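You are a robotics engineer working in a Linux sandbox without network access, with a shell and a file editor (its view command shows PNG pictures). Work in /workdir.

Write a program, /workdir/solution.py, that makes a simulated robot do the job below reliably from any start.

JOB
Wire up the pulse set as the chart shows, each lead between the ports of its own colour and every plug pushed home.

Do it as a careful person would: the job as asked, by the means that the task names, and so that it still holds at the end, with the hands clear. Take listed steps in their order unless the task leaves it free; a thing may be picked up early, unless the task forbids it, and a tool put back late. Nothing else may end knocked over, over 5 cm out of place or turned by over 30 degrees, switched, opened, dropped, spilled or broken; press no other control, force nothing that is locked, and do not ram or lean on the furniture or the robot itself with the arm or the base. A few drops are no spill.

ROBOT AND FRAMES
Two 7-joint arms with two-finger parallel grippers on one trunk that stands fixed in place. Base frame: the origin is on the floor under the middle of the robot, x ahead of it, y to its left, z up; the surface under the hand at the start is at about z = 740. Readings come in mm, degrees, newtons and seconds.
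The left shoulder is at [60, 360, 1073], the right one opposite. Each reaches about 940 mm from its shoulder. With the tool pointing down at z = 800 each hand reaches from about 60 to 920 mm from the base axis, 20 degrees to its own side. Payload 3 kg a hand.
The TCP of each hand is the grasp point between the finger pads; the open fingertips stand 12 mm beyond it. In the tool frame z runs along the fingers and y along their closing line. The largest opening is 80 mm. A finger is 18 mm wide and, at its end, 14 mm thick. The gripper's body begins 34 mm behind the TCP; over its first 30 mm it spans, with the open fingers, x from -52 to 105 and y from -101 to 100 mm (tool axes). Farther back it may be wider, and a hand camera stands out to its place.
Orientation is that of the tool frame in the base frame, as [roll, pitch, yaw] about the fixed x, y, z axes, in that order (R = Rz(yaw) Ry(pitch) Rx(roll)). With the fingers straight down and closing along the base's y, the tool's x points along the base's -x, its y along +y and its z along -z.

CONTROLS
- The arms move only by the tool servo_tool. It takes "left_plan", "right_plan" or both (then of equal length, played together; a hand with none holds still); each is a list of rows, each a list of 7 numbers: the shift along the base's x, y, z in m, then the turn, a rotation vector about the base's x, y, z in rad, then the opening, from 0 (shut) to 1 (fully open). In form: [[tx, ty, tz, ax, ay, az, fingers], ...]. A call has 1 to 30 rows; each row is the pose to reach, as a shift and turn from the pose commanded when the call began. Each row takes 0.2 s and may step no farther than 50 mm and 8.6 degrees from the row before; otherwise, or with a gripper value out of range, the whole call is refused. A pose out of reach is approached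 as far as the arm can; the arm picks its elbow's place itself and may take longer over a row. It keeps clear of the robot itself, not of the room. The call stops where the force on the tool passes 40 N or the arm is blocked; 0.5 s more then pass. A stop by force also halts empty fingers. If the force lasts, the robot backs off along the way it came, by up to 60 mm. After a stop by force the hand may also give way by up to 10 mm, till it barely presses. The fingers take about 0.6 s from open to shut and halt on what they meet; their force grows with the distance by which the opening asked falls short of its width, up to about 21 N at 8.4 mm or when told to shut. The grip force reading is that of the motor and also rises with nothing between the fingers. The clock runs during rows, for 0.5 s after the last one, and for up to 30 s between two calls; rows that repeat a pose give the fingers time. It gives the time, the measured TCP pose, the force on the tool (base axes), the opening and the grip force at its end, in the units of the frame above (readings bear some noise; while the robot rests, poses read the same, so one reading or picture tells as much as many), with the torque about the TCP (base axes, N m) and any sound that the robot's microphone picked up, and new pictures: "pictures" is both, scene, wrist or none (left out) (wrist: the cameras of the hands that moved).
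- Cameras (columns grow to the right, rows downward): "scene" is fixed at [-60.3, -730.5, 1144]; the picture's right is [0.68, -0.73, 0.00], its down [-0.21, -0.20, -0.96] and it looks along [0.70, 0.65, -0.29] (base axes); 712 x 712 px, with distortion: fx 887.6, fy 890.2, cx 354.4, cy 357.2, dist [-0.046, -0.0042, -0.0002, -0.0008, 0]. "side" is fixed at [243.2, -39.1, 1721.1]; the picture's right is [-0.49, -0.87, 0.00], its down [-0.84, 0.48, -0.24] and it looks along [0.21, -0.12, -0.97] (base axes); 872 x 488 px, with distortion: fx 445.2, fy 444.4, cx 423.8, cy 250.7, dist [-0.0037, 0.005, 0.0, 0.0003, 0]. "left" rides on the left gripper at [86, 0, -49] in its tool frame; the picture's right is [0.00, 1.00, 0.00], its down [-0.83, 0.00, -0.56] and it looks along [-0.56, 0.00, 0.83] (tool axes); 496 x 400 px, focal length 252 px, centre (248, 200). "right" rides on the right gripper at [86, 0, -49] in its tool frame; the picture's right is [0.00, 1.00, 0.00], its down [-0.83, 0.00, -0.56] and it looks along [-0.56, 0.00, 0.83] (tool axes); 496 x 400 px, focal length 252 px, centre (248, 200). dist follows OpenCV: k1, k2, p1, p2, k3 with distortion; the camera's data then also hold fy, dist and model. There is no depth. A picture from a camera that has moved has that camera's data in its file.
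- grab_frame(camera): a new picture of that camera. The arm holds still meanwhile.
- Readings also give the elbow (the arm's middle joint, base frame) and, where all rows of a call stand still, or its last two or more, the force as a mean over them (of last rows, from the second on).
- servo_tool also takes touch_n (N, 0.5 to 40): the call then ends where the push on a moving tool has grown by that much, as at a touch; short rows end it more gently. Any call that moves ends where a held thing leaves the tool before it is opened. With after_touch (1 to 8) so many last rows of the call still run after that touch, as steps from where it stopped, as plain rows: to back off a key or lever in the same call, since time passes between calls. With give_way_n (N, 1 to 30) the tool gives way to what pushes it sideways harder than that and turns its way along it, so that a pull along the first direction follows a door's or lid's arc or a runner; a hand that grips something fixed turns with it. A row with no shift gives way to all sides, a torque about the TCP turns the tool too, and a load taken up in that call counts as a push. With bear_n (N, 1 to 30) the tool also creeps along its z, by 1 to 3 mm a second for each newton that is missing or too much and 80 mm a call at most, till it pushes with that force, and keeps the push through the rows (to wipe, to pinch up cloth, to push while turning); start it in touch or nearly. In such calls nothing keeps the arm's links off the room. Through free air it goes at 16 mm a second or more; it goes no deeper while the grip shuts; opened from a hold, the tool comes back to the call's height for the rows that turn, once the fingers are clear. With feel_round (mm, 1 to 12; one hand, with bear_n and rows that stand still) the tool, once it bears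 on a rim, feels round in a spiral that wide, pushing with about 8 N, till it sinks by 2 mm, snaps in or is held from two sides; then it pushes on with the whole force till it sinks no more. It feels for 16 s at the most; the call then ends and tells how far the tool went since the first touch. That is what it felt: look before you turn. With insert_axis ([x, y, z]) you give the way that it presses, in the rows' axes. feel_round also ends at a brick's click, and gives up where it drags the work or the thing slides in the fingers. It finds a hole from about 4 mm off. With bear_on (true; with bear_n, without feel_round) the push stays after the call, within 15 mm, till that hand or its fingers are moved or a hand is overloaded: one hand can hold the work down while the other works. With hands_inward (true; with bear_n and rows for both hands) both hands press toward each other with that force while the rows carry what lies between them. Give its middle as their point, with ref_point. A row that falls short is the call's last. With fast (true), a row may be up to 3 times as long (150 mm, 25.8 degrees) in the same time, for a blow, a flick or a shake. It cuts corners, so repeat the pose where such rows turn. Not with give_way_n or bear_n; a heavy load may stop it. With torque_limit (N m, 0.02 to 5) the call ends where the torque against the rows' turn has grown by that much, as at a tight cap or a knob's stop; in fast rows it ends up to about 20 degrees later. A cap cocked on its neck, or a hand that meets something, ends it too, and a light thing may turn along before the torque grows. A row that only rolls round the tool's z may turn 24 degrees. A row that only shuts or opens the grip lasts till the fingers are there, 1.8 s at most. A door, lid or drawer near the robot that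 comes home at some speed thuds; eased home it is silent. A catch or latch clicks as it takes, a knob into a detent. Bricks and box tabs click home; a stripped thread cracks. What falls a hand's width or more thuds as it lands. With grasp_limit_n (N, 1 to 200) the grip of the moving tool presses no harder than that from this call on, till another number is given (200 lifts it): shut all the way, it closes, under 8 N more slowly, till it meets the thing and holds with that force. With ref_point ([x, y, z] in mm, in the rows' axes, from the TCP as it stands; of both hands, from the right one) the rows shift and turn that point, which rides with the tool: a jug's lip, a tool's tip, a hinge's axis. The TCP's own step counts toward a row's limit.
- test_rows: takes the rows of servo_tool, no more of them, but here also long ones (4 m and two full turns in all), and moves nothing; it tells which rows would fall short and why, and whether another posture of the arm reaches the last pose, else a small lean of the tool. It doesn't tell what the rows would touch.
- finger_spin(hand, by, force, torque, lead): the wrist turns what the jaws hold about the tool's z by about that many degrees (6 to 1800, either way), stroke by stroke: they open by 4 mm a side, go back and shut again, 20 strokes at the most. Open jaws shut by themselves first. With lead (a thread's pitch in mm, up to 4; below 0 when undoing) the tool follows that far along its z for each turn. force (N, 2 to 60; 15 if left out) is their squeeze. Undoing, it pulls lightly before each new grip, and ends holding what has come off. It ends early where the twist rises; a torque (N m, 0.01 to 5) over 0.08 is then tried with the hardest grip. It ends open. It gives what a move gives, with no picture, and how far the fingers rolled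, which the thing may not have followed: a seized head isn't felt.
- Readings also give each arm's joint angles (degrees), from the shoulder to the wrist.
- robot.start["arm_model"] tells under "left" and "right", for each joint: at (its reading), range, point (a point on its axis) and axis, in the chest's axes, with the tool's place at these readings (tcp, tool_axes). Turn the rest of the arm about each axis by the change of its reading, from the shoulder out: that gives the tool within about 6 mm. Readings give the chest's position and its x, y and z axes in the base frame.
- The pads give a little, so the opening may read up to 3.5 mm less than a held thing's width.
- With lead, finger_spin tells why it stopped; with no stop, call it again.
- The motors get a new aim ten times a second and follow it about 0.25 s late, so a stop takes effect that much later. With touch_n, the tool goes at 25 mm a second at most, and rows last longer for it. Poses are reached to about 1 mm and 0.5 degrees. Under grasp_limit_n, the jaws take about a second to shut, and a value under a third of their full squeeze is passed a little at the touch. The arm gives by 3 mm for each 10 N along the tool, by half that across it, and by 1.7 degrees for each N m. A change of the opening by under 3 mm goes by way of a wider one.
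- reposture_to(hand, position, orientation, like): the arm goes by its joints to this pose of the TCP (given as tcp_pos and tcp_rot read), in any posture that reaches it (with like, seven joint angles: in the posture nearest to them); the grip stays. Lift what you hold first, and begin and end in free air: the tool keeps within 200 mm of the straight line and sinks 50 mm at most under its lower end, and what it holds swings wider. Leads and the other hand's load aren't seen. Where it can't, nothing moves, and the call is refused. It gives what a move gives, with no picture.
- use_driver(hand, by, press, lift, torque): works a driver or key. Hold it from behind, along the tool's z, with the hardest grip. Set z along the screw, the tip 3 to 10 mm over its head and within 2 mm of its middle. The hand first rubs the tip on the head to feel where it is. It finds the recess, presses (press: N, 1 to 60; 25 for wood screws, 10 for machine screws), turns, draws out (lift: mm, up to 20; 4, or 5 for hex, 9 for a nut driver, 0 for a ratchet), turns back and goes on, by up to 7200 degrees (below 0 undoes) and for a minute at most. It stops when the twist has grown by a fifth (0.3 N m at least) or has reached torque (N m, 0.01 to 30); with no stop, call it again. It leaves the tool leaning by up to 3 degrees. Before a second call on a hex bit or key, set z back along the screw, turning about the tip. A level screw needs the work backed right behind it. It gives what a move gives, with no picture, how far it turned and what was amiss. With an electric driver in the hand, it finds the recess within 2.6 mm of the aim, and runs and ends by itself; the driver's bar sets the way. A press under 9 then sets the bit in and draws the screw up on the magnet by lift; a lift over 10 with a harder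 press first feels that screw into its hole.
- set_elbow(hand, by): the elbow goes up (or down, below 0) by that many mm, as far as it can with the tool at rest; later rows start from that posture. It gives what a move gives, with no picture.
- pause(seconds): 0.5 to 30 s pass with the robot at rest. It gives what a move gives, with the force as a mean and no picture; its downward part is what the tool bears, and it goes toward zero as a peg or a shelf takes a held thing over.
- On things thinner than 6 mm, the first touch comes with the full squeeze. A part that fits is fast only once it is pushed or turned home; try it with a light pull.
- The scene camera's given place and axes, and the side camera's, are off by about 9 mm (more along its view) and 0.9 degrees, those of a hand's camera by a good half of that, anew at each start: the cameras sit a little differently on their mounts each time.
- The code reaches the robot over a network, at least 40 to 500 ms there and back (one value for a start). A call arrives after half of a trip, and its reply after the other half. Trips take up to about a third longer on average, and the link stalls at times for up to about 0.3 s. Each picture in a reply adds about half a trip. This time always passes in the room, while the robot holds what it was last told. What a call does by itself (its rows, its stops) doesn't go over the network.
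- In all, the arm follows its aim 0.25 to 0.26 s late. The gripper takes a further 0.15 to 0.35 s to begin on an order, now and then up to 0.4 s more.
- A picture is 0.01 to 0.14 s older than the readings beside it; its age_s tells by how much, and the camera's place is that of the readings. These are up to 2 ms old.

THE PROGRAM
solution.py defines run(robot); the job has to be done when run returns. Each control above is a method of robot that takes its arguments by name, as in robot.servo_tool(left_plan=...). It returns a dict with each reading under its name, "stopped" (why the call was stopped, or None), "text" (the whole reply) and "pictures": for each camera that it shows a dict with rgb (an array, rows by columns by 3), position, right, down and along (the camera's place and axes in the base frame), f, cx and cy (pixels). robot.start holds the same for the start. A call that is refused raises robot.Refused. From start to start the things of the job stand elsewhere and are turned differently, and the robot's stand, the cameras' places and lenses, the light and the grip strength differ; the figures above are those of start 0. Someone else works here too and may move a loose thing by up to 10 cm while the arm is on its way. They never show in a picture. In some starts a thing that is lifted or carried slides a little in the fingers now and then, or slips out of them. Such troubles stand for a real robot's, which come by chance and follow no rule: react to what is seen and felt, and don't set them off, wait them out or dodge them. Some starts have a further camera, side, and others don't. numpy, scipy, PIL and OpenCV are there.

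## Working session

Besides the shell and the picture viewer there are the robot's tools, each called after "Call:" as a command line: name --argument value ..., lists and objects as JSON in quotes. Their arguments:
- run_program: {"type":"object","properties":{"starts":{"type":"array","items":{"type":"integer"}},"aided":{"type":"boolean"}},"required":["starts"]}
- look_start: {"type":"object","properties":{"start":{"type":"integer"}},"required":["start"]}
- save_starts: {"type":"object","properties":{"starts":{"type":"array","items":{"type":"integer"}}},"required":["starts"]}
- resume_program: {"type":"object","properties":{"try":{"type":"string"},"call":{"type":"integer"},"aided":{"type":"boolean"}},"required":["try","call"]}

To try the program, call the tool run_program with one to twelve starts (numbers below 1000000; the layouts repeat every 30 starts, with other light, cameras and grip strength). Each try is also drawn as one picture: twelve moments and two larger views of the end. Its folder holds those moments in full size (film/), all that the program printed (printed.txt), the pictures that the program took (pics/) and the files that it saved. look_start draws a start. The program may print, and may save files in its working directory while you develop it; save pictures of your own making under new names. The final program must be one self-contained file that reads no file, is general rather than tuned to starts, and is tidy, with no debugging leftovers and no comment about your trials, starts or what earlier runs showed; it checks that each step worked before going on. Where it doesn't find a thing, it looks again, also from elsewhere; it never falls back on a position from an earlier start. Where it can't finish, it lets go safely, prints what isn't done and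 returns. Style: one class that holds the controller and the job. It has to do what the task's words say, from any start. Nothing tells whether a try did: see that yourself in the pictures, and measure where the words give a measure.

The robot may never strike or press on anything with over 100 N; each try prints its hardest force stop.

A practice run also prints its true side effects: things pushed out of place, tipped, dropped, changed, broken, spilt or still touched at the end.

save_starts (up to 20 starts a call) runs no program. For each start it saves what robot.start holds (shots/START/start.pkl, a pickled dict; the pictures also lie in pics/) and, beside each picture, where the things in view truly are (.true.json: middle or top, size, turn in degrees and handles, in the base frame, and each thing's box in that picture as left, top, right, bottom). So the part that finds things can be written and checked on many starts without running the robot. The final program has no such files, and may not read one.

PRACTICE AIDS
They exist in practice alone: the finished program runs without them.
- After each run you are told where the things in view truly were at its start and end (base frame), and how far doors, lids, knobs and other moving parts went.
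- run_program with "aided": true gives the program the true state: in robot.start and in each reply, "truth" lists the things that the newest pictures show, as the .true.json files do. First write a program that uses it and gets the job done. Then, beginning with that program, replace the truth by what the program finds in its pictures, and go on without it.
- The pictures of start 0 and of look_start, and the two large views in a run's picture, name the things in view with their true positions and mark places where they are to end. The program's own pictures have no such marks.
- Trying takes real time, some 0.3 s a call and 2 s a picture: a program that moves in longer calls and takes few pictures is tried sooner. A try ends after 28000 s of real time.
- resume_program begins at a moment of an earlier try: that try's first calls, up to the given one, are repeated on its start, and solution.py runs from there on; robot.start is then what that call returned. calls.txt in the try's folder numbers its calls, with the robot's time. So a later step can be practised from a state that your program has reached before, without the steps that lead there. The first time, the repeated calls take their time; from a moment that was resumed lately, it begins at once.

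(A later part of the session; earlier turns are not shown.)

```bash
cd /workdir; ls; ls dev runs; wc -l dev/a.py dev/b.py dev/logwrap.py; cat dev/a.py
```

```text
__pycache__
dev
pics
runs
shots
solution.py
start0
dev:
a.py
b.py
base.py
e0.py
geo.py
j1.py
lay.py
lay0.png
lay1.png
ld.py
logwrap.py
m.png
mk.sh
mont.py
ov.py
ov_scene0.png
ov_scene1.png
ov_side0.png
ov_side1.png
p1.py
p2.py
p3.py
t_black.py
t_cal.py
t_close.py
t_feat.py
t_feat2.py
t_plug.py
t_port.py
t_ring.py
t_ring2.py
v1.py
v2.py
z.png
z.py
z2.py

runs:
003_start0
004_start0
005_start0
006_start0
006_start7
007_start0
007_start3
007_start4
007_start7
008_start0
009_start0
010_start0
011_start3
012_start0
013_start3
014_start0
015_start3
016_start7
017_start0
017_start7
  378 dev/a.py
  388 dev/b.py
   52 dev/logwrap.py
  818 total
"""Wires up the pulse set: four leads, eight plugs, each pushed in till it clicks.

All is found with the hand cameras. Lengths are in mm and angles in degrees, in the base frame.
A port is named (colour, "controller") or (colour, "box"); the yaw of a port or a plug is the way that the pin points.
"""
from itertools import product
from types import SimpleNamespace

import cv2
import numpy as np
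from scipy import ndimage
from scipy.optimize import least_squares, minimize
from scipy.spatial.transform import Rotation

HANDS = {"left": 1, "right": -1}
COLOURS = ("black", "blue", "orange", "green")
PORTS = list(product(COLOURS, ("box", "controller")))
CHANNEL = {"orange": 0, "green": 1, "blue": 2}
X, Y, UP = np.eye(3)

TABLE = 740.0
PORT_Z = TABLE + 26.0
REST_Z = TABLE + 6.5
CARRY_Z = TABLE + 80.0
SURVEY_Z = TABLE + 150.0

RING = 9.05
DISC = 8.4
BODY = np.array([15.0, 6.5, 6.5])
ROUNDING = 2.4
CORNERS = np.array(list(product((-1, 1), repeat=3))) * (BODY - ROUNDING)
TAIL = ((-21.0, 3.7), (-23.5, 3.3), (-26.0, 2.9), (-31.0, 2.0))
PIN = {"black": 10.0, "blue": 14.0, "orange": 14.0, "green": 14.0}
GRIP = np.array([4.5, 0.0, 10.5])
AJAR = 24.0

FINGERS_DOWN = np.diag([-1.0, 1.0, -1.0])
CAMERA_PLACE = np.array([86.0, 0.0, -49.0])
CAMERA_AXES = Rotation.from_matrix([[0, -0.8268, -0.5625], [1, 0, 0], [0, -0.5625, 0.8268]]).as_matrix()
FINGER_ROW = 272


# Geometry

def turn(yaw, pitch=0.0, roll=0.0):
    return Rotation.from_euler("xyz", [roll, pitch, yaw], degrees=True).as_matrix()


def upright(yaw, pitch=0.0):
    return turn(yaw, pitch) @ FINGERS_DOWN


def heading(yaw):
    return np.array([np.cos(np.radians(yaw)), np.sin(np.radians(yaw)), 0.0])


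def yaw_of(rot):
    return np.degrees(np.arctan2(-rot[0, 1], rot[1, 1]))


def wrap(angle, middle=0.0):
    return (angle - middle + 180.0) % 360.0 - 180.0 + middle


def unit(vector):
    return vector / np.linalg.norm(vector, axis=-1, keepdims=True)


def at_height(point, z):
    return np.array([point[0], point[1], z])


def apart(one, other):
    """The distance as seen from above."""
    return np.linalg.norm((one - other)[..., :2], axis=-1)


# Pictures

def make_view(reply, hand, mount):
    """A hand camera's picture, white-balanced on the grey table, with the pose that it was taken from."""
    picture = reply["pictures"][hand]
    rgb = picture["rgb"].astype(np.float32) + 2.0
    tint = (rgb / rgb.mean(axis=2, keepdims=True))[::4, ::4].reshape(-1, 3)
    spread = np.ptp(tint, axis=1)
    rgb /= np.median(tint[spread <= max(0.4, np.percentile(spread, 20))], axis=0)
    view = SimpleNamespace(
        rgb=rgb, log=np.log(rgb), inks={}, f=picture["f"], centre=np.array([picture["cx"], picture["cy"]]) - 0.5,
        pos=np.array(reply[hand + "_tcp_pos"]), rot=turn(*reply[hand + "_tcp_rot"][::-1]))
    return place_camera(view, mount)


def place_camera(view, mount):
    view.eye = view.pos + view.rot @ (CAMERA_PLACE + mount[:3])
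    view.axes = view.rot @ CAMERA_AXES @ Rotation.from_rotvec(mount[3:6], degrees=True).as_matrix()
    return view


def project(view, points):
    local = (points - view.eye) @ view.axes
    return local[..., :2] / np.maximum(local[..., 2:], 1.0) * view.f + view.centre


def rays(view, pixels):
    flat = (pixels - view.centre) / view.f
    return np.concatenate([flat, np.ones_like(flat[..., :1])], axis=-1) @ view.axes.T


def on_plane(view, pixels, point, normal):
    ray = rays(view, pixels)
    return view.eye + ray * ((point - view.eye) @ normal / (ray @ normal))[..., None]


def in_picture(view, pixels, margin=2):
    return np.all(np.abs(pixels - view.centre) < view.centre - margin, axis=-1)


def in_plain_sight(view, points, margin=2):
    pixels = project(view, points)
    near = np.linalg.norm(points - view.eye, axis=-1) < 340
    return in_picture(view, pixels, margin) & (pixels[..., 1] < FINGER_ROW - margin) & near


def sample(image, pixels):
    grid = pixels.reshape(-1, *pixels.shape[-2:]).astype(np.float32)
    values = cv2.remap(image, grid, None, cv2.INTER_LINEAR, borderMode=cv2.BORDER_REPLICATE)
    return values.reshape(pixels.shape[:-1] + image.shape[2:])


def purity(log, colour):
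    k = CHANNEL[colour]
    return log[..., k] - np.maximum(log[..., k - 1], log[..., k - 2])


def hue_of(log):
    """The lead colour of some pixels; any grey counts as black."""
    strength, colour = max((np.percentile(purity(log, c), 30), c) for c in CHANNEL)
    if strength > 0.22:
        return colour
    return "black" if np.ptp(np.median(log - log.mean(axis=1, keepdims=True), axis=0)) < 0.22 else None


# Ports: a coloured disc in a white ring, on an upright face

def spokes(yaw, count):
    angle = np.linspace(0, 2 * np.pi, count, endpoint=False)[:, None]
    return np.cos(angle) * heading(yaw + 90) + np.sin(angle) * UP


def ring_candidates(view):
    """Places at port height where something light surrounds something darker."""
    white = cv2.GaussianBlur(view.log.min(axis=2), (0, 0), 0.6)
    grid = np.dstack(np.meshgrid(*map(np.arange, white.shape[::-1]))).astype(np.float32)
    slope = -unit(rays(view, grid))[..., 2]
    centres = on_plane(view, grid, PORT_Z * UP, UP)
    usable = (slope > 0.15) & (slope < 0.9) & (np.linalg.norm(centres - view.eye, axis=2) < 330)
    step = [(project(view, centres + axis) - grid).astype(np.float32) for axis in np.eye(3)]
    yaws = np.arange(-60, 61, 15)
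    scores = []
    for yaw in yaws:
        ridge = []
        for spoke in spokes(yaw, 12).astype(np.float32):
            along = sum(s * k for s, k in zip(step, spoke))
            ridge.append(np.tanh(1.5 * (sample(white, grid + along * 9.2) - sample(white, grid + along * 6.5))))
        scores.append(np.mean(ridge, axis=0) - np.std(ridge, axis=0))
    best = np.where(usable, np.max(scores, axis=0), -1)
    which = np.argmax(scores, axis=0)
    peaks = np.argwhere((best > 0.08) & (best == ndimage.maximum_filter(best, 11)))
    peaks = sorted(map(tuple, peaks), key=lambda p: -best[p])[:20]
    return [(centres[p], float(yaws[which[p]])) for p in peaks]


def ring_radii(view, pixels, centre, yaw):
    return np.linalg.norm(on_plane(view, pixels, centre, heading(yaw)) - centre, axis=1)


def fit_ring(view, centre, yaw, yaw_play=20.0, on_grey=None):
    """Fits the white ring, or on the light controller the disc's edge; share is the part of it that was seen."""
    white = view.rgb.min(axis=2)
    first = yaw
    for reach in (2.4, 1.6, 1.3):
        directions = spokes(yaw, 48)
        inner, line, outer = (sample(white, project(view, centre + directions * r)) for r in (6.0, RING, 12.0))
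        if on_grey is None:
            on_grey = np.median(outer / inner) > max(1.3, np.median(line / outer))
        radius = DISC if on_grey else RING
        radii = radius + np.arange(-reach, reach + 0.01, 0.05)
        grid = project(view, centre + directions[:, None] * radii[:, None])
        shades = sample(white, grid)
        peak = ndimage.gaussian_filter1d(shades, 6, axis=1, order=int(on_grey), mode="nearest").argmax(axis=1)
        pixels = grid[np.arange(len(peak)), peak]
        good = (peak > 2) & (peak < len(radii) - 3) & (shades.max(axis=1) > 1.2 * inner) & in_picture(view, pixels)
        if good.sum() < 9:
            return None
        pixels = pixels[good]

        def misfit(q):
            return np.r_[ring_radii(view, pixels, at_height(q, PORT_Z), q[2]) - radius - q[3],
                         0.3 * (q[2] - first) / yaw_play, 1.5 * q[3]]

        fit = least_squares(misfit, [centre[0], centre[1], yaw, 0.0], loss="cauchy", f_scale=0.3)
        centre, yaw = at_height(fit.x, PORT_Z), fit.x[2]
    distance = np.linalg.norm(centre - view.eye)
    close = np.abs(fit.fun[:-2]) < 0.0028 * distance
    return SimpleNamespace(pos=centre, yaw=yaw, pixels=pixels[close], share=close.sum() / 48, on_grey=on_grey,
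                           distance=distance, swell=fit.x[3], radius=radius, view=view)


def name_ring(view, ring):
    directions = spokes(ring.yaw, 24)
    collar, inner, outer = (sample(view.log, project(view, ring.pos + directions * r)) for r in (2.9, 6.0, 12.5))
    outer = outer[directions[:, 2] < 0.6]
    colour, around = hue_of(inner), hue_of(outer)
    collar, inner, outer = (np.median(log.min(axis=1)) for log in (collar, inner, outer))
    if colour is None or collar < inner + (0.1 if ring.distance < 220 else -0.05):
        return None
    if ring.on_grey:
        return (colour, "controller") if around == "black" and outer > inner + 0.3 else None
    return (colour, "box") if around == colour and -0.8 < outer - inner < 0.3 else None


def find_ports(view):
    """The empty ports in a view, by name."""
    found = {}
    for centre, yaw in ring_candidates(view):
        ring = fit_ring(view, centre, yaw)
        if ring and ring.share > 0.72 + ring.distance / 1800 and abs(ring.swell) < 1.1:
            name = name_ring(view, ring)
            if name:
                found.setdefault(name, ring)
    return found


def ring_shift(view, port, along, across, lowest=-1.0):
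    """Which of these shifts best explains the ring, or the part of it above the lowest spoke."""
    white = cv2.GaussianBlur(view.log.min(axis=2), (0, 0), 0.7)
    directions = np.array([spoke for spoke in spokes(port.yaw, 36) if spoke[2] >= lowest])
    shifts = np.array(list(product(along, across, [0.0]))) @ turn(port.yaw).T
    inner, line = (sample(white, project(view, port.pos + shifts[:, None] + directions * r)) for r in (7.4, RING))
    return shifts[np.tanh(2 * (line - inner)).mean(axis=1).argmax()]


def fit_mount(sightings):
    """How the camera sits on its mount, from rings seen in several poses, and how far the worst of them is off."""
    names = sorted({name for name, _ in sightings})
    first = [next([*r.pos[:2], r.yaw] for n, r in sightings if n == name) for name in names]

    def misfits(q):
        out = []
        for name, ring in sightings:
            x, y, yaw = q[6:].reshape(-1, 3)[names.index(name)]
            off = ring_radii(place_camera(ring.view, q), ring.pixels, np.array([x, y, PORT_Z]), yaw) - ring.radius
            out.append((off - 0.7 * off.mean()) * 150 / ring.distance)
        return out

    fit = least_squares(lambda q: np.concatenate([*misfits(q), q[:3] / 8, q[3:6] / 0.8]),
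                        np.r_[np.zeros(6), np.ravel(first)], loss="soft_l1", f_scale=0.3)
    return fit.x[:6], max(np.sqrt(np.mean(m ** 2)) for m in misfits(fit.x))


# Plugs: a rounded block with a tapered tail and a cable; its x runs toward the pin

def make_plug(colour, pos, rot, score=0.0):
    return SimpleNamespace(colour=colour, pos=pos, rot=rot, yaw=yaw_of(rot), score=score)


def ink_of(view, colour):
    """How much each pixel has of a lead's colour, and the structure tensor of the fine detail in that."""
    if colour not in view.inks:
        log = cv2.GaussianBlur(view.log, (0, 0), 0.7)
        ink = -3 * log.max(axis=2) if colour == "black" else 5 * purity(log, colour)
        down, right = np.gradient(ink - cv2.GaussianBlur(ink, (0, 0), 1.5))
        grain = cv2.GaussianBlur(np.dstack([right * right, right * down, down * down]), (0, 0), 1.0)
        view.inks[colour] = ink, grain
    return view.inks[colour]


def outline(view, plug):
    """Points on the plug's outline, their outward normals and the part that each belongs to."""
    eye = (view.eye - plug.pos) @ plug.rot
    sight = unit(-eye)
    across = unit(np.cross(sight, X))
    ahead = np.cross(across, sight)
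    spread = (CORNERS - eye) / ((CORNERS - eye) @ sight)[:, None]
    marks = []
    for side in (-1, 1):
        for part, angle in (("nose", 2), ("nose", 10), ("nose", 40), ("shoulder", 125), ("shoulder", 145)):
            normal = ahead * np.cos(np.radians(angle)) + side * across * np.sin(np.radians(angle))
            marks.append((part, CORNERS[np.argmax(spread @ normal)] + ROUNDING * normal, normal))
        normals = side * unit(np.cross(CORNERS - eye, X))
        k = np.argmin(normals @ sight)
        for x in np.linspace(-11, 11, 6):
            marks.append((f"side{side}", [x, *CORNERS[k, 1:]] + ROUNDING * normals[k], normals[k]))
        marks += [(f"tail{side}", x * X + radius * side * across, side * across) for x, radius in TAIL]
    parts, points, normals = map(np.array, zip(*marks))
    return plug.pos + points @ plug.rot.T, normals @ plug.rot.T, parts


def likeness(view, plug, slides=0.0, enough=2.0):
    """Up to 1: how well all parts of the outline, slid by so many pixels, lie on sharp steps of ink."""
    ink, grain = ink_of(view, plug.colour)
    points, normals, parts = outline(view, plug)
    sheen = 0.3 if plug.colour == "black" else 0.0
    inner, rim, outer = (project(view, points + normals * (gap - sheen)) for gap in (-1.1, 0, 1.1))
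    step = sample(ink, inner + slides) - sample(ink, outer + slides)
    a, b = unit(outer - inner).T
    tensor = sample(grain, rim + slides)
    across, along = (np.sqrt(np.abs((tensor * np.c_[p * p, 2 * p * q, q * q]).sum(axis=-1)))
                     for p, q in ((a, b), (-b, a)))
    marks = sum(sign / np.hypot(enough, sign) for sign in (step, 20 * (across - along))) / 2
    marks *= in_picture(view, rim + slides)
    each = np.sort([marks[..., parts == part].mean(axis=-1) for part in set(parts)], axis=0)
    return (each.mean(axis=0) + each[:3].mean(axis=0)) / 2


def match_plug(views, plug, reach=10.0, swing=180.0):
    """The best coarse match within so far of the plug's place and yaw."""
    span = np.arange(-reach, reach + 0.01, 1.25)
    shifts = np.array(list(product(span, span, [0.0])))
    slides = [(project(view, plug.pos + shifts) - project(view, plug.pos))[:, None] for view in views]
    matches = []
    for yaw in plug.yaw + np.arange(-swing, swing + 0.01, 7.5):
        turned = make_plug(plug.colour, plug.pos, turn(yaw))
        scores = np.mean([likeness(view, turned, slide) for view, slide in zip(views, slides)], axis=0)
        matches.append(make_plug(plug.colour, plug.pos + shifts[scores.argmax()], turned.rot, scores.max()))
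    return max(matches, key=lambda match: match.score)


def refine_plug(views, plug, free=("x", "y", "yaw")):
    """The best fine match, changing only these of x, y, z, pitch and yaw, in the plug's own axes."""
    def moved(values):
        x, y, z, pitch, yaw = (dict(zip(free, values)).get(axis, 0.0) for axis in ("x", "y", "z", "pitch", "yaw"))
        return make_plug(plug.colour, plug.pos + plug.rot @ [x, y, z], plug.rot @ turn(3 * yaw, 3 * pitch))

    fit = minimize(lambda values: -sum(likeness(view, moved(values), enough=8.0) for view in views),
                   np.zeros(len(free)), method="Nelder-Mead",
                   options={"initial_simplex": np.eye(len(free) + 1, len(free)), "xatol": 0.05, "fatol": 0.01})
    best = moved(fit.x)
    best.score = np.mean([likeness(view, best) for view in views])
    return best


def cable_behind(view, plug):
    """Up to 1: how clearly a thin line of the plug's colour runs on from its tail."""
    back = np.arange(4.0, 30.0, 3.0)[:, None]
    bends = np.linspace(-0.7, 0.7, 41)[:, None, None]
    paths = plug.pos + (-(27 + back) * X + bends * back * (0.4 + back / 40) * Y) @ plug.rot.T
    left, middle, right = (sample(ink_of(view, plug.colour)[0], project(view, paths + gap * plug.rot[:, 1]))
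                           for gap in (-3.5, 0, 3.5))
    return np.tanh(np.maximum(middle - np.maximum(left, right), 0)).mean(axis=1).max()


def blobs(view, colour):
    """Places on the table with a lump of this colour, thicker than a cable and narrower than a box."""
    span = np.arange(-330, 330, 1.5)
    table = on_plane(view, view.centre, REST_Z * UP, UP) + span[:, None, None] * X + span[:, None] * Y
    flat = sample(ink_of(view, colour)[0], project(view, table))
    thick, wide = (cv2.morphologyEx(flat, cv2.MORPH_OPEN, cv2.getStructuringElement(cv2.MORPH_ELLIPSE, (n, n)))
                   for n in (7, 23))
    lumps = cv2.GaussianBlur(thick - wide, (0, 0), 4) * in_plain_sight(view, table)
    peaks = np.argwhere((lumps > 0.15) & (lumps == ndimage.maximum_filter(lumps, 9)))
    return [table[p] for p in sorted(map(tuple, peaks), key=lambda p: -lumps[p])[:20]]


def find_plugs(view, colour):
    """What looks like a plug of this colour on the table, the likeliest first."""
    found = []
    for spot in blobs(view, colour):
        if hue_of(sample(view.log, project(view, spot + 2 * np.sign(CORNERS)))) != colour:
            continue
        plug = match_plug([view], make_plug(colour, spot, turn(0)))
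        if plug.score > 0.28:
            plug = refine_plug([view], plug)
            plug.score *= 0.3 + 0.7 * cable_behind(view, plug)
            if plug.score > 0.3:
                found.append(plug)
    found.sort(key=lambda plug: -plug.score)
    return [plug for k, plug in enumerate(found) if all(apart(plug.pos, other.pos) > 12 for other in found[:k])]
```

```bash
cd /workdir; cat dev/b.py
```

```text
class PulseSet:
    """Moves the arms and does the job. A step that doesn't work out raises RuntimeError and is tried anew."""

    def __init__(self, robot):
        self.robot = robot
        self.now = robot.start
        self.hand = "left"
        self.opening = 80.0
        self.mount = {}
        self.ports = {}
        self.loose = {colour: [] for colour in COLOURS}
        self.seated = set()
        self.setbacks = dict.fromkeys(PORTS, 0)
        self.phantoms = []
        self.held = None

    # Moving

    def pose(self):
        return np.array(self.now[self.hand + "_tcp_pos"]), turn(*self.now[self.hand + "_tcp_rot"][::-1])

    def stretch(self, hand, point):
        shoulder = self.now["chest position"] + np.array([60, 360 * HANDS[hand], 0]) @ self.now["chest axes"]
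        return apart(point, shoulder)

    def move(self, pos=None, rot=None, opening=None, step=30.0, rest=1, pictures="none", **options):
        """Goes straight to a pose, turning the way round that the wrist allows; True if nothing stopped it."""
        self.opening = self.opening if opening is None else opening
        from_pos, from_rot = self.pose()
        shift = np.zeros(3) if pos is None else pos - from_pos
        rot = from_rot if rot is None else rot
        from_yaw, yaw = (wrap(yaw_of(r), -60 * HANDS[self.hand]) for r in (from_rot, rot))
        swing = np.clip(yaw - from_yaw, -150, 150)
        tilt = Rotation.from_matrix(turn(from_yaw - yaw) @ rot @ from_rot.T).as_rotvec(degrees=True)
        count = int(np.ceil(max(np.linalg.norm(shift) / step, np.hypot(swing, np.linalg.norm(tilt)) / 7, 1)))
        count = min(count, 30 - rest)
        rows = []
        for share in np.minimum(np.arange(1, count + rest + 1) / count, 1):
            spin = Rotation.from_matrix(turn(swing * share)) * Rotation.from_rotvec(tilt * share, degrees=True)
            rows.append(np.r_[shift * share / 1000, spin.as_rotvec(), self.opening / 80].tolist())
        self.now = self.robot.servo_tool(**{self.hand + "_plan": rows}, pictures=pictures, **options)
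        if abs(yaw - from_yaw) > 150 and not self.now["stopped"]:
            return self.move(pos, rot, step=step, rest=rest, pictures=pictures, **options)
        return not self.now["stopped"] and "out of reach" not in self.now["text"]

    def look(self, pos=None, rot=None, **options):
        self.move(pos, rot, rest=2, pictures="wrist", **options)
        return make_view(self.now, self.hand, self.mount.get(self.hand, np.zeros(6)))

    def rise(self, z=CARRY_Z):
        pos = self.pose()[0]
        if pos[2] < z - 5:
            self.move(at_height(pos, z), step=15)

    def park(self):
        self.rise(SURVEY_Z)
        self.move(np.array([420, 480 * HANDS[self.hand], TABLE + 220]), upright(0), opening=80)

    def use(self, hand):
        """Makes this the working hand, with the other one out of its way."""
        if hand != self.hand:
            self.park()
            self.hand = hand

    # Finding things

    def lookouts(self):
        """Places to look from, the likeliest first; none is so far ahead that the hand would meet the chart."""
        for x, y in [*product((450, 550, 650), (100, 290)), (350, 100), (350, 290), (450, 430), (600, 430), (740, 290)]:
            if all(x < port.pos[0] + 20 for (_, kind), port in self.ports.items() if kind == "controller"):
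                yield np.array([x, y * HANDS[self.hand], SURVEY_Z])

    def calibrate(self):
        """Finds how this hand's camera sits, by looking at some ports from several sides."""
        for lookout in self.lookouts():
            ports = find_ports(self.look(lookout, upright(0, 8), opening=80))
            self.ports.update(ports)
            if len(ports) < 2:
                continue
            port = min(ports.values(), key=lambda ring: self.stretch(self.hand, ring.pos) - 200 * ring.on_grey)
            seen = []
            for swing, back, z in ((0, 80, CARRY_Z + 40), (-35, 25, CARRY_Z), (0, 25, CARRY_Z), (35, 25, CARRY_Z)):
                yaw = port.yaw + swing
                seen += find_ports(self.look(at_height(port.pos - back * heading(yaw), z), upright(yaw))).items()
            seen = [(name, ring) for name, ring in seen
                    if sum(name == other and apart(ring.pos, twin.pos) < 25 for other, twin in seen) > 1]
            if len(seen) >= 7 and len({id(ring.view) for _, ring in seen}) == 4:
                mount, worst = fit_mount(seen)
                print("MOUNT", self.hand, mount.round(2), round(worst, 2), len(seen))  #D
                if worst < 0.4:
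                    self.mount[self.hand] = mount
                    return

    def open_ports(self, colour):
        return [name for name in PORTS if name[0] == colour and name not in self.seated]

    def may_be_loose(self, view, plug):
        """False for what is on a box, is a seated plug, or has twice turned out to be no plug."""
        raised = on_plane(view, project(view, plug.pos), PORT_Z * UP, UP)
        for name, port in self.ports.items():
            depth, aside, _ = (plug.pos - port.pos) @ turn(port.yaw)
            if depth > 5 and abs(aside) < 35:
                return False
            if name in self.seated and apart(raised, port.pos - BODY[0] * heading(port.yaw)) < 12:
                return False
        return sum(other.colour == plug.colour and apart(other.pos, plug.pos) < 12 for other in self.phantoms) < 2

    def take_stock(self, view):
        """Updates the known ports and loose plugs from one view."""
        for name, ring in find_ports(view).items():
            old = self.ports.get(name)
            if name not in self.seated and (not old or ring.distance < 270 or apart(ring.pos, old.pos) > 5):
                self.ports[name] = ring
        for colour in filter(self.open_ports, COLOURS):
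            found = [plug for plug in find_plugs(view, colour) if self.may_be_loose(view, plug)]
            for old in self.loose[colour]:
                if all(apart(old.pos, plug.pos) > 12 for plug in found):
                    if not in_plain_sight(view, old.pos + np.outer((-55, 15), old.rot[:, 0]), 15).all():
                        found.append(old)
            self.loose[colour] = sorted(found, key=lambda plug: -plug.score)
        print("STOCK", {c[:3]: [(*p.pos[:2].round().astype(int).tolist(), round(p.yaw), round(float(p.score), 2)) for p in ps] for c, ps in self.loose.items() if ps}, len(self.ports))  #D

    def knows(self, colour):
        names = self.open_ports(colour)
        return set(names) <= set(self.ports) and sum(plug.score > 0.45 for plug in self.loose[colour]) >= len(names)

    def search(self, colours):
        """Looks from one place after another till the ports and plugs of these colours are known."""
        slant = (0, 20, -20)[sum(self.setbacks.values()) % 3]
        for lookout in self.lookouts():
            if all(map(self.knows, colours)):
                return
            self.take_stock(self.look(lookout, upright(slant, 8), opening=80))

    def look_over(self, spot):
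        self.take_stock(self.look(at_height(spot + 10 * X, SURVEY_Z), upright(0, 8), opening=80))

    # Choosing the next plug

    def pairs(self):
        """Loose plugs with the ports that they go to, left to left so that no lead is twisted."""
        for colour in COLOURS:
            plugs = self.loose[colour][:len(self.open_ports(colour))]
            names = [name for name in self.open_ports(colour) if name in self.ports]
            if len(plugs) == len(names):
                yield from zip(sorted(plugs, key=lambda plug: plug.pos[1]),
                               sorted(names, key=lambda name: self.ports[name].pos[1]))
            elif plugs and names:
                yield min(product(plugs, names), key=lambda pair: apart(pair[0].pos, self.ports[pair[1]].pos))

    def hand_for(self, plug, port):
        return min(self.mount, key=lambda hand: max(
            self.stretch(hand, plug.pos), self.stretch(hand, port.pos), 680 - 10 * (hand == self.hand)))

    def cost(self, pair):
        """High where the lead would come to lie across plugs that are still to be picked up."""
        plug, name = pair
        port = self.ports[name]
        t = np.linspace(0, 1, 30)[:, None]
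        bend, end = port.pos - 110 * heading(port.yaw), plug.pos - 70 * heading(plug.yaw)
        path = (1 - t) ** 2 * port.pos + 2 * t * (1 - t) * bend + t ** 2 * end
        covered = sum((np.exp(-(apart(path, other.pos) / 32) ** 2) * (3 - 2 * t[:, 0])).max()
                      for other, _ in self.pairs() if other is not plug)
        return (covered + 1.5 * self.setbacks[name] + 0.001 * apart(plug.pos, port.pos)
                + 0.4 * (self.hand_for(plug, port) != self.hand) + 0.1 * (name[1] == "controller")
                - 0.3 * (name[0] in ("black", "green")))

    # Picking up and putting down

    def sight_plug(self, plug):
        """Comes over the plug, following it if it has been moved; returns it as seen from one side, and that view."""
        for side in (1, -1, 1):
            rot = self.grip_for(plug)
            view = self.look(at_height(plug.pos + rot @ [5, 45 * side, 0], CARRY_Z), upright(yaw_of(rot)), opening=AJAR)
            found = [other for other in find_plugs(view, plug.colour) if self.may_be_loose(view, other)
                     and all(apart(other.pos, mate.pos) > 12 for mate in self.loose[plug.colour])]
            if found:
                expected, plug = plug, max(found, key=lambda other: other.score - apart(other.pos, plug.pos) / 200)
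                if apart(plug.pos, expected.pos) < 20 and abs(wrap(plug.yaw - expected.yaw)) < 30:
                    return plug, view
        self.phantoms.append(plug)
        raise RuntimeError("the plug is not where it was seen")

    def grip_for(self, plug, lean=0.0):
        """The tool's orientation on a plug: from behind, or from its front where the wrist can't turn so far."""
        return upright(plug.yaw + 180 * (plug.yaw * HANDS[self.hand] > 85), -lean)

    def pick(self, plug, port):
        """Grips the plug near its nose and lifts it; True if it is held level and from behind."""
        plug, far = self.sight_plug(plug)
        lean = 10 * (max(self.stretch(self.hand, thing.pos) for thing in (plug, port)) > 765)
        rot = self.grip_for(plug, lean)
        self.move(at_height(plug.pos, CARRY_Z), rot)
        near = self.look(plug.pos + 42 * UP - 8 * rot[:, 0], step=5, touch_n=4)
        plug = refine_plug([far, near], match_plug([far, near], plug, 5, 7.5))
        lying = refine_plug([far, near], plug, ("x", "y", "z", "pitch", "yaw"))
        print("PLUG", plug.pos.round(1), round(plug.yaw, 1), "%.2f %.2f %.2f" % (plug.score, lying.score, likeness(near, lying)), "dz %.1f pitch %.1f" % (lying.pos[2] - REST_Z, np.degrees(lying.rot[2, 0])))  #D
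        if likeness(near, lying) < 0.3 or lying.pos[2] > REST_Z + 13:
            self.phantoms.append(plug)
            raise RuntimeError("no loose plug is under the hand")
        level = lying.pos[2] < REST_Z + 2 or lying.score < plug.score + 0.03
        plug = plug if level else lying
        rot = turn(wrap(2 * (plug.yaw - yaw_of(rot))) / 2) @ rot
        target = plug.pos + plug.rot @ GRIP
        if self.move(target + 4 * UP, rot, step=5, touch_n=4):
            self.move(target, rot, step=2, touch_n=4)
        if np.linalg.norm(self.pose()[0] - target) > 3:
            raise RuntimeError("the fingers can't get down to the plug")
        self.move(opening=0)
        view = self.look()
        pos = (plug.pos - view.pos) @ view.rot * (1, 0, 1)
        self.held = make_plug(plug.colour, pos, rot.T @ plug.rot)
        self.check_grip()
        gripped = refine_plug([view], self.plug_in_hand(), ("x", "y"))
        self.held.pos = pos + np.clip((gripped.pos - view.pos) @ view.rot - pos, -2, 2)
        print("HELD", pos.round(2), self.held.pos.round(2), round(gripped.score, 2))  #D
        self.slip(view)  #D
        self.rise()
        self.check_grip()
        return level and self.held.rot[0, 0] < 0 and self.now[self.hand + "_opening"] < 13.8

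    def check_grip(self):
        if self.now[self.hand + "_opening"] < 9:
            raise RuntimeError("the plug is not in the fingers")

    def plug_in_hand(self):
        pos, rot = self.pose()
        return make_plug(self.held.colour, pos + rot @ self.held.pos, rot @ self.held.rot)

    def slip(self, view):  #D
        plug = self.plug_in_hand()  #D
        seen = refine_plug([view], plug, ("x", "y", "z", "pitch"))  #D
        print("SLIP", ((seen.pos - plug.pos) @ plug.rot).round(1), "pitch %.1f score %.2f %.2f" % (np.degrees(seen.rot[2, 0] - plug.rot[2, 0]), likeness(view, plug), seen.score))  #D

    def tool_for(self, pos, yaw):
        """The tool's pose that brings the held plug level to this place and yaw."""
        rot = turn(yaw) @ self.held.rot.T
        return pos - rot @ self.held.pos, rot

    def put_down(self, port):
        """Lays the held plug on bare table in front of its port, pointing at it."""
        others = [plug.pos for plugs in self.loose.values() for plug in plugs]
        spots = [at_height(port.pos + turn(port.yaw) @ (-back, aside, 0), REST_Z)
                 for back, aside in ((80, 0), (105, 22), (105, -22), (130, 0), (60, 0), (150, 35), (150, -35))]
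        spots.sort(key=lambda spot: sum(apart(spot, other) < 50 for other in others))
        for spot in spots[:4]:
            pos, rot = self.tool_for(spot, port.yaw)
            self.rise()
            self.move(at_height(pos, CARRY_Z), rot, step=20)
            if self.move(pos + 7 * UP, step=5, touch_n=3) and self.move(pos + UP, step=1, touch_n=2):
                break
        self.let_go()

    def let_go(self):
        self.move(opening=AJAR)
        self.held = None
        self.rise()

    # Plugging in

    def sight_port(self, name):
        """Carries the plug to just beside the port, from where the camera sees past it, and finds the port anew."""
        port = self.ports[name]
        side = np.copysign(1, (self.pose()[0] - port.pos) @ heading(port.yaw + 90))
        for back, aside, up in ((35, 40, 0), (35, -40, 0), (70, 55, 55), (70, -55, 55), (130, 60, 70), (10, -60, 40)):
            pos = at_height(port.pos + turn(port.yaw) @ (-back, side * aside, 0), CARRY_Z + up)
            found = find_ports(self.look(pos, upright(port.yaw), step=20))
            self.check_grip()
            if name in found:
                self.ports[name] = found[name]
                return found[name]
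        del self.ports[name]
        raise RuntimeError("the port is not where it was seen")

    def before(self, port, gap):
        """The tool's pose with the pin's tip so far in front of the port."""
        return self.tool_for(port.pos - (gap + PIN[self.held.colour] + BODY[0]) * heading(port.yaw), port.yaw)

    def tip_from(self, port):
        """Where the pin's tip is: into the port, to its left and above it."""
        plug = self.plug_in_hand()
        return (plug.pos + (PIN[plug.colour] + BODY[0]) * plug.rot[:, 0] - port.pos) @ turn(port.yaw)

    def line_up(self, name):
        """Brings the pin to just in front of the hole, measuring the port on the way."""
        port = self.sight_port(name)
        pos, rot = self.before(port, 28)
        self.move(at_height(pos, CARRY_Z), rot, step=20)
        for gap in (28, 17):
            view = self.look(*self.before(port, gap), step=5, touch_n=4)
            self.check_grip()
            self.slip(view)  #D
            shift = ring_shift(view, port, np.arange(-12, 12.1, 0.75), np.arange(-8, 8.1, 0.5))
            ring = fit_ring(view, port.pos + shift, port.yaw, 1.0, port.on_grey)
            print("RING", shift.round(1), ring and (((ring.pos - port.pos) @ turn(port.yaw)).round(2), round(ring.yaw, 1), round(ring.share, 2)))  #D
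            if self.now["stopped"] or not ring or ring.share < 0.5:
                raise RuntimeError("the port is not clear in front of the plug")
            port = self.ports[name] = ring
        for gap in (11, 7, 4.5, 3, 2.5, 2.5):
            self.move(*self.before(port, gap), step=2)
            print("GAP", self.tip_from(port).round(2))  #D
            if gap < 4 and np.linalg.norm(self.tip_from(port)[1:]) < 0.5:
                break
        return port

    def enter(self, port):
        """Slides the pin in as far as the catch; a pin that missed the hole shows by pushing the box along."""
        depth = PIN[self.held.colour] - 5
        view = self.look(*self.before(port, -depth), step=1)
        pushed = ring_shift(view, port, np.arange(-3, depth + 4, 0.25), (-1, 0, 1), 0.6) @ heading(port.yaw)
        print("ENTER", self.tip_from(port).round(2), "pushed %.1f" % pushed)  #D
        self.slip(view)  #D
        self.check_grip()
        if self.tip_from(port)[0] - pushed < 2:
            raise RuntimeError("the pin missed the hole")

    def push_home(self, port):
        """Pushes till the plug clicks, bearing down so that the loose box keeps its footing."""
        ahead = heading(port.yaw)
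        for load, way in ((6.5, 7), (8.5, 4), (10.5, 4)):
            self.move(self.pose()[0] + way * ahead, step=0.5, rest=3, bear_n=load)
            print("PUSH", load, self.tip_from(port).round(2), "SNAP" * ("snap" in self.now["text"]))  #D
            if "snap" in self.now["text"]:
                slid = self.tip_from(port)[0] - PIN[self.held.colour]
                self.move(self.pose()[0] - (max(slid, 0) + 2) * ahead + 0.25 * load * UP, step=1)
                return
            if self.tip_from(port)[2] < -2.5:
                break
        raise RuntimeError("the plug did not click")

    def connect(self, plug, name):
        port = self.ports[name]
        self.use(self.hand_for(plug, port))
        self.loose[plug.colour] = [other for other in self.loose[plug.colour] if other is not plug]
        print("CONNECT", name, self.hand, plug.pos.round(), round(plug.yaw), port.pos.round(), round(port.yaw))  #D
        try:
            if not self.pick(plug, port):
                raise RuntimeError("the plug has to be gripped anew")
            port = self.line_up(name)
            self.enter(port)
            self.push_home(port)
            self.seated.add(name)
            self.let_go()
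            print("RESULT", name, "ok")  #D
        except RuntimeError as trouble:
            print(f"{name[0]} lead, {name[1]} end: {trouble}")
            print("RESULT", name, trouble)  #D
            self.setbacks[name] += 1
            self.back_out(self.ports.get(name, port))
        if self.open_ports(plug.colour):
            self.look_over(np.mean([other.pos for other in self.loose[plug.colour][:1] + [plug]], axis=0))

    def back_out(self, port):
        """Frees the hand after a setback, laying down what it holds."""
        if not self.held or self.now[self.hand + "_opening"] < 2:
            return self.let_go()
        depth, aside, _ = self.tip_from(port)
        if depth > -8 and abs(aside) < 10 and self.pose()[0][2] < CARRY_Z - 20:
            self.move(*self.before(port, 12), step=2)
        self.put_down(port)

    def run(self):
        self.use("right")
        self.park()
        for hand, colours in (("right", ("orange", "green")), ("left", ("black", "blue"))):
            self.use(hand)
            self.calibrate()
            self.search(colours)
        for _ in range(24):
            if len(self.seated) == len(PORTS):
                break
            if not any(self.knows(name[0]) for _, name in self.pairs()):
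                for hand in sorted(self.mount, key=lambda hand: hand != self.hand):
                    if not all(map(self.knows, COLOURS)):
                        self.use(hand)
                        self.search(COLOURS)
            pairs = [pair for pair in self.pairs() if self.setbacks[pair[1]] < 4]
            if not pairs:
                break
            self.connect(*min(pairs, key=lambda pair: self.cost(pair) + 10 * (not self.knows(pair[1][0]))))
        self.park()
        print("END", len(self.seated), sum(self.setbacks.values()))  #D


def run(robot):
    PulseSet(robot).run()
```

```bash
cd /workdir; cat dev/logwrap.py dev/mk.sh dev/ld.py dev/mont.py
```

```text
import pickle as _pickle
import traceback as _tb


class _Logged:
    def __init__(self, robot):
        self._r, self.start, self.Refused, self.log = robot, robot.start, robot.Refused, [("start", robot.start)]

    def __getattr__(self, name):
        def call(**kw):
            r = getattr(self._r, name)(**kw)
            tag = ">".join(f.name for f in _tb.extract_stack()[:-1] if f.name in vars(PulseSet))
            r["_kw"] = kw
            self.log.append((tag, r))
            for h in HANDS:
                if (h + "_plan" in kw or kw.get("hand") == h) and h + "_tcp_pos" in r:
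                    opts = {k: v for k, v in kw.items() if not k.endswith("_plan") and v != "none"}
                    print("   #%d" % (len(self.log) - 1), ">".join(tag.split(">")[-3:]), r["time_s"], h[0], r[h + "_tcp_pos"], r[h + "_tcp_rot"], "F",
                          r.get(h + "_mean force", r[h + "_wrist_force"]), "o", r[h + "_opening"], opts or "")
            extra = [l[:200] for l in r["text"].split("\n") if not l.startswith(("time_s", "left_", "right_", "chest", "truth", "left joints", "right joints"))]
            if extra:
                print("        !", extra)
            return r
        return call


_plain_run = run
_notes = []
_print = print
np.set_printoptions(suppress=True, legacy="1.25")


def print(*a):
    if a[0] == "END" or a[0] == "RESULT" and a[-1] != "ok":
        _notes.append(" ".join(map(str, a[a[0] == "RESULT":])))
    _print(*a)



def run(robot):
    logged = _Logged(robot)
    try:
        _plain_run(logged)
    finally:
        for _, r in logged.log:
            for p in (r.get("pictures") or {}).values():
                if "rgb" in p:
                    p["png"] = cv2.imencode(".png", p.pop("rgb"))[1]
        _pickle.dump(logged.log, open("log.pkl", "wb"))
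        print(" " * 1500 + "\n" + "; ".join(_notes)[-600:])
cd /workdir; cat dev/a.py dev/b.py dev/logwrap.py > solution.py; python3 -m py_compile solution.py
import pickle,cv2,glob
def load(run):
    L=pickle.load(open(f'/workdir/runs/{run}/log.pkl','rb'))
    for _,r in L:
        r.setdefault('pictures',{})
        for p in r['pictures'].values():
            if 'png' in p: p['rgb']=cv2.imdecode(p.pop('png'),1)
    return L
def runs(*pats):
    return [f.split('/')[-2] for p in pats for f in sorted(glob.glob(f'/workdir/runs/{p}/log.pkl'))]
import sys,cv2,numpy as np
from PIL import Image
def mont(ims,n,out,k=1.0,gamma=1.0,labels=None):
    o=[]
    H=max(i.shape[0] for i in ims); W=max(i.shape[1] for i in ims)
    for j,im in enumerate(ims):
        if im.ndim==2: im=np.dstack([im]*3)
        c=np.zeros((H,W,3),np.uint8); c[:im.shape[0],:im.shape[1]]=(255*(im[...,:3]/255.)**gamma).astype(np.uint8)
        c=cv2.resize(c,None,fx=k,fy=k,interpolation=cv2.INTER_CUBIC if k>1 else cv2.INTER_AREA)
        if labels: cv2.putText(c,str(labels[j]),(4,16),0,.55,(255,255,0),1)
        o.append(c)
    while len(o)%n: o.append(o[0]*0)
    Image.fromarray(np.vstack([np.hstack(o[i:i+n]) for i in range(0,len(o),n)])).save(out)
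if __name__=='__main__':
    fs=sys.argv[4:]
    mont([np.array(Image.open(f).convert('RGB')) for f in fs],int(sys.argv[2]),sys.argv[1],float(sys.argv[3]),labels=[f.split('/')[-1] for f in fs])
```

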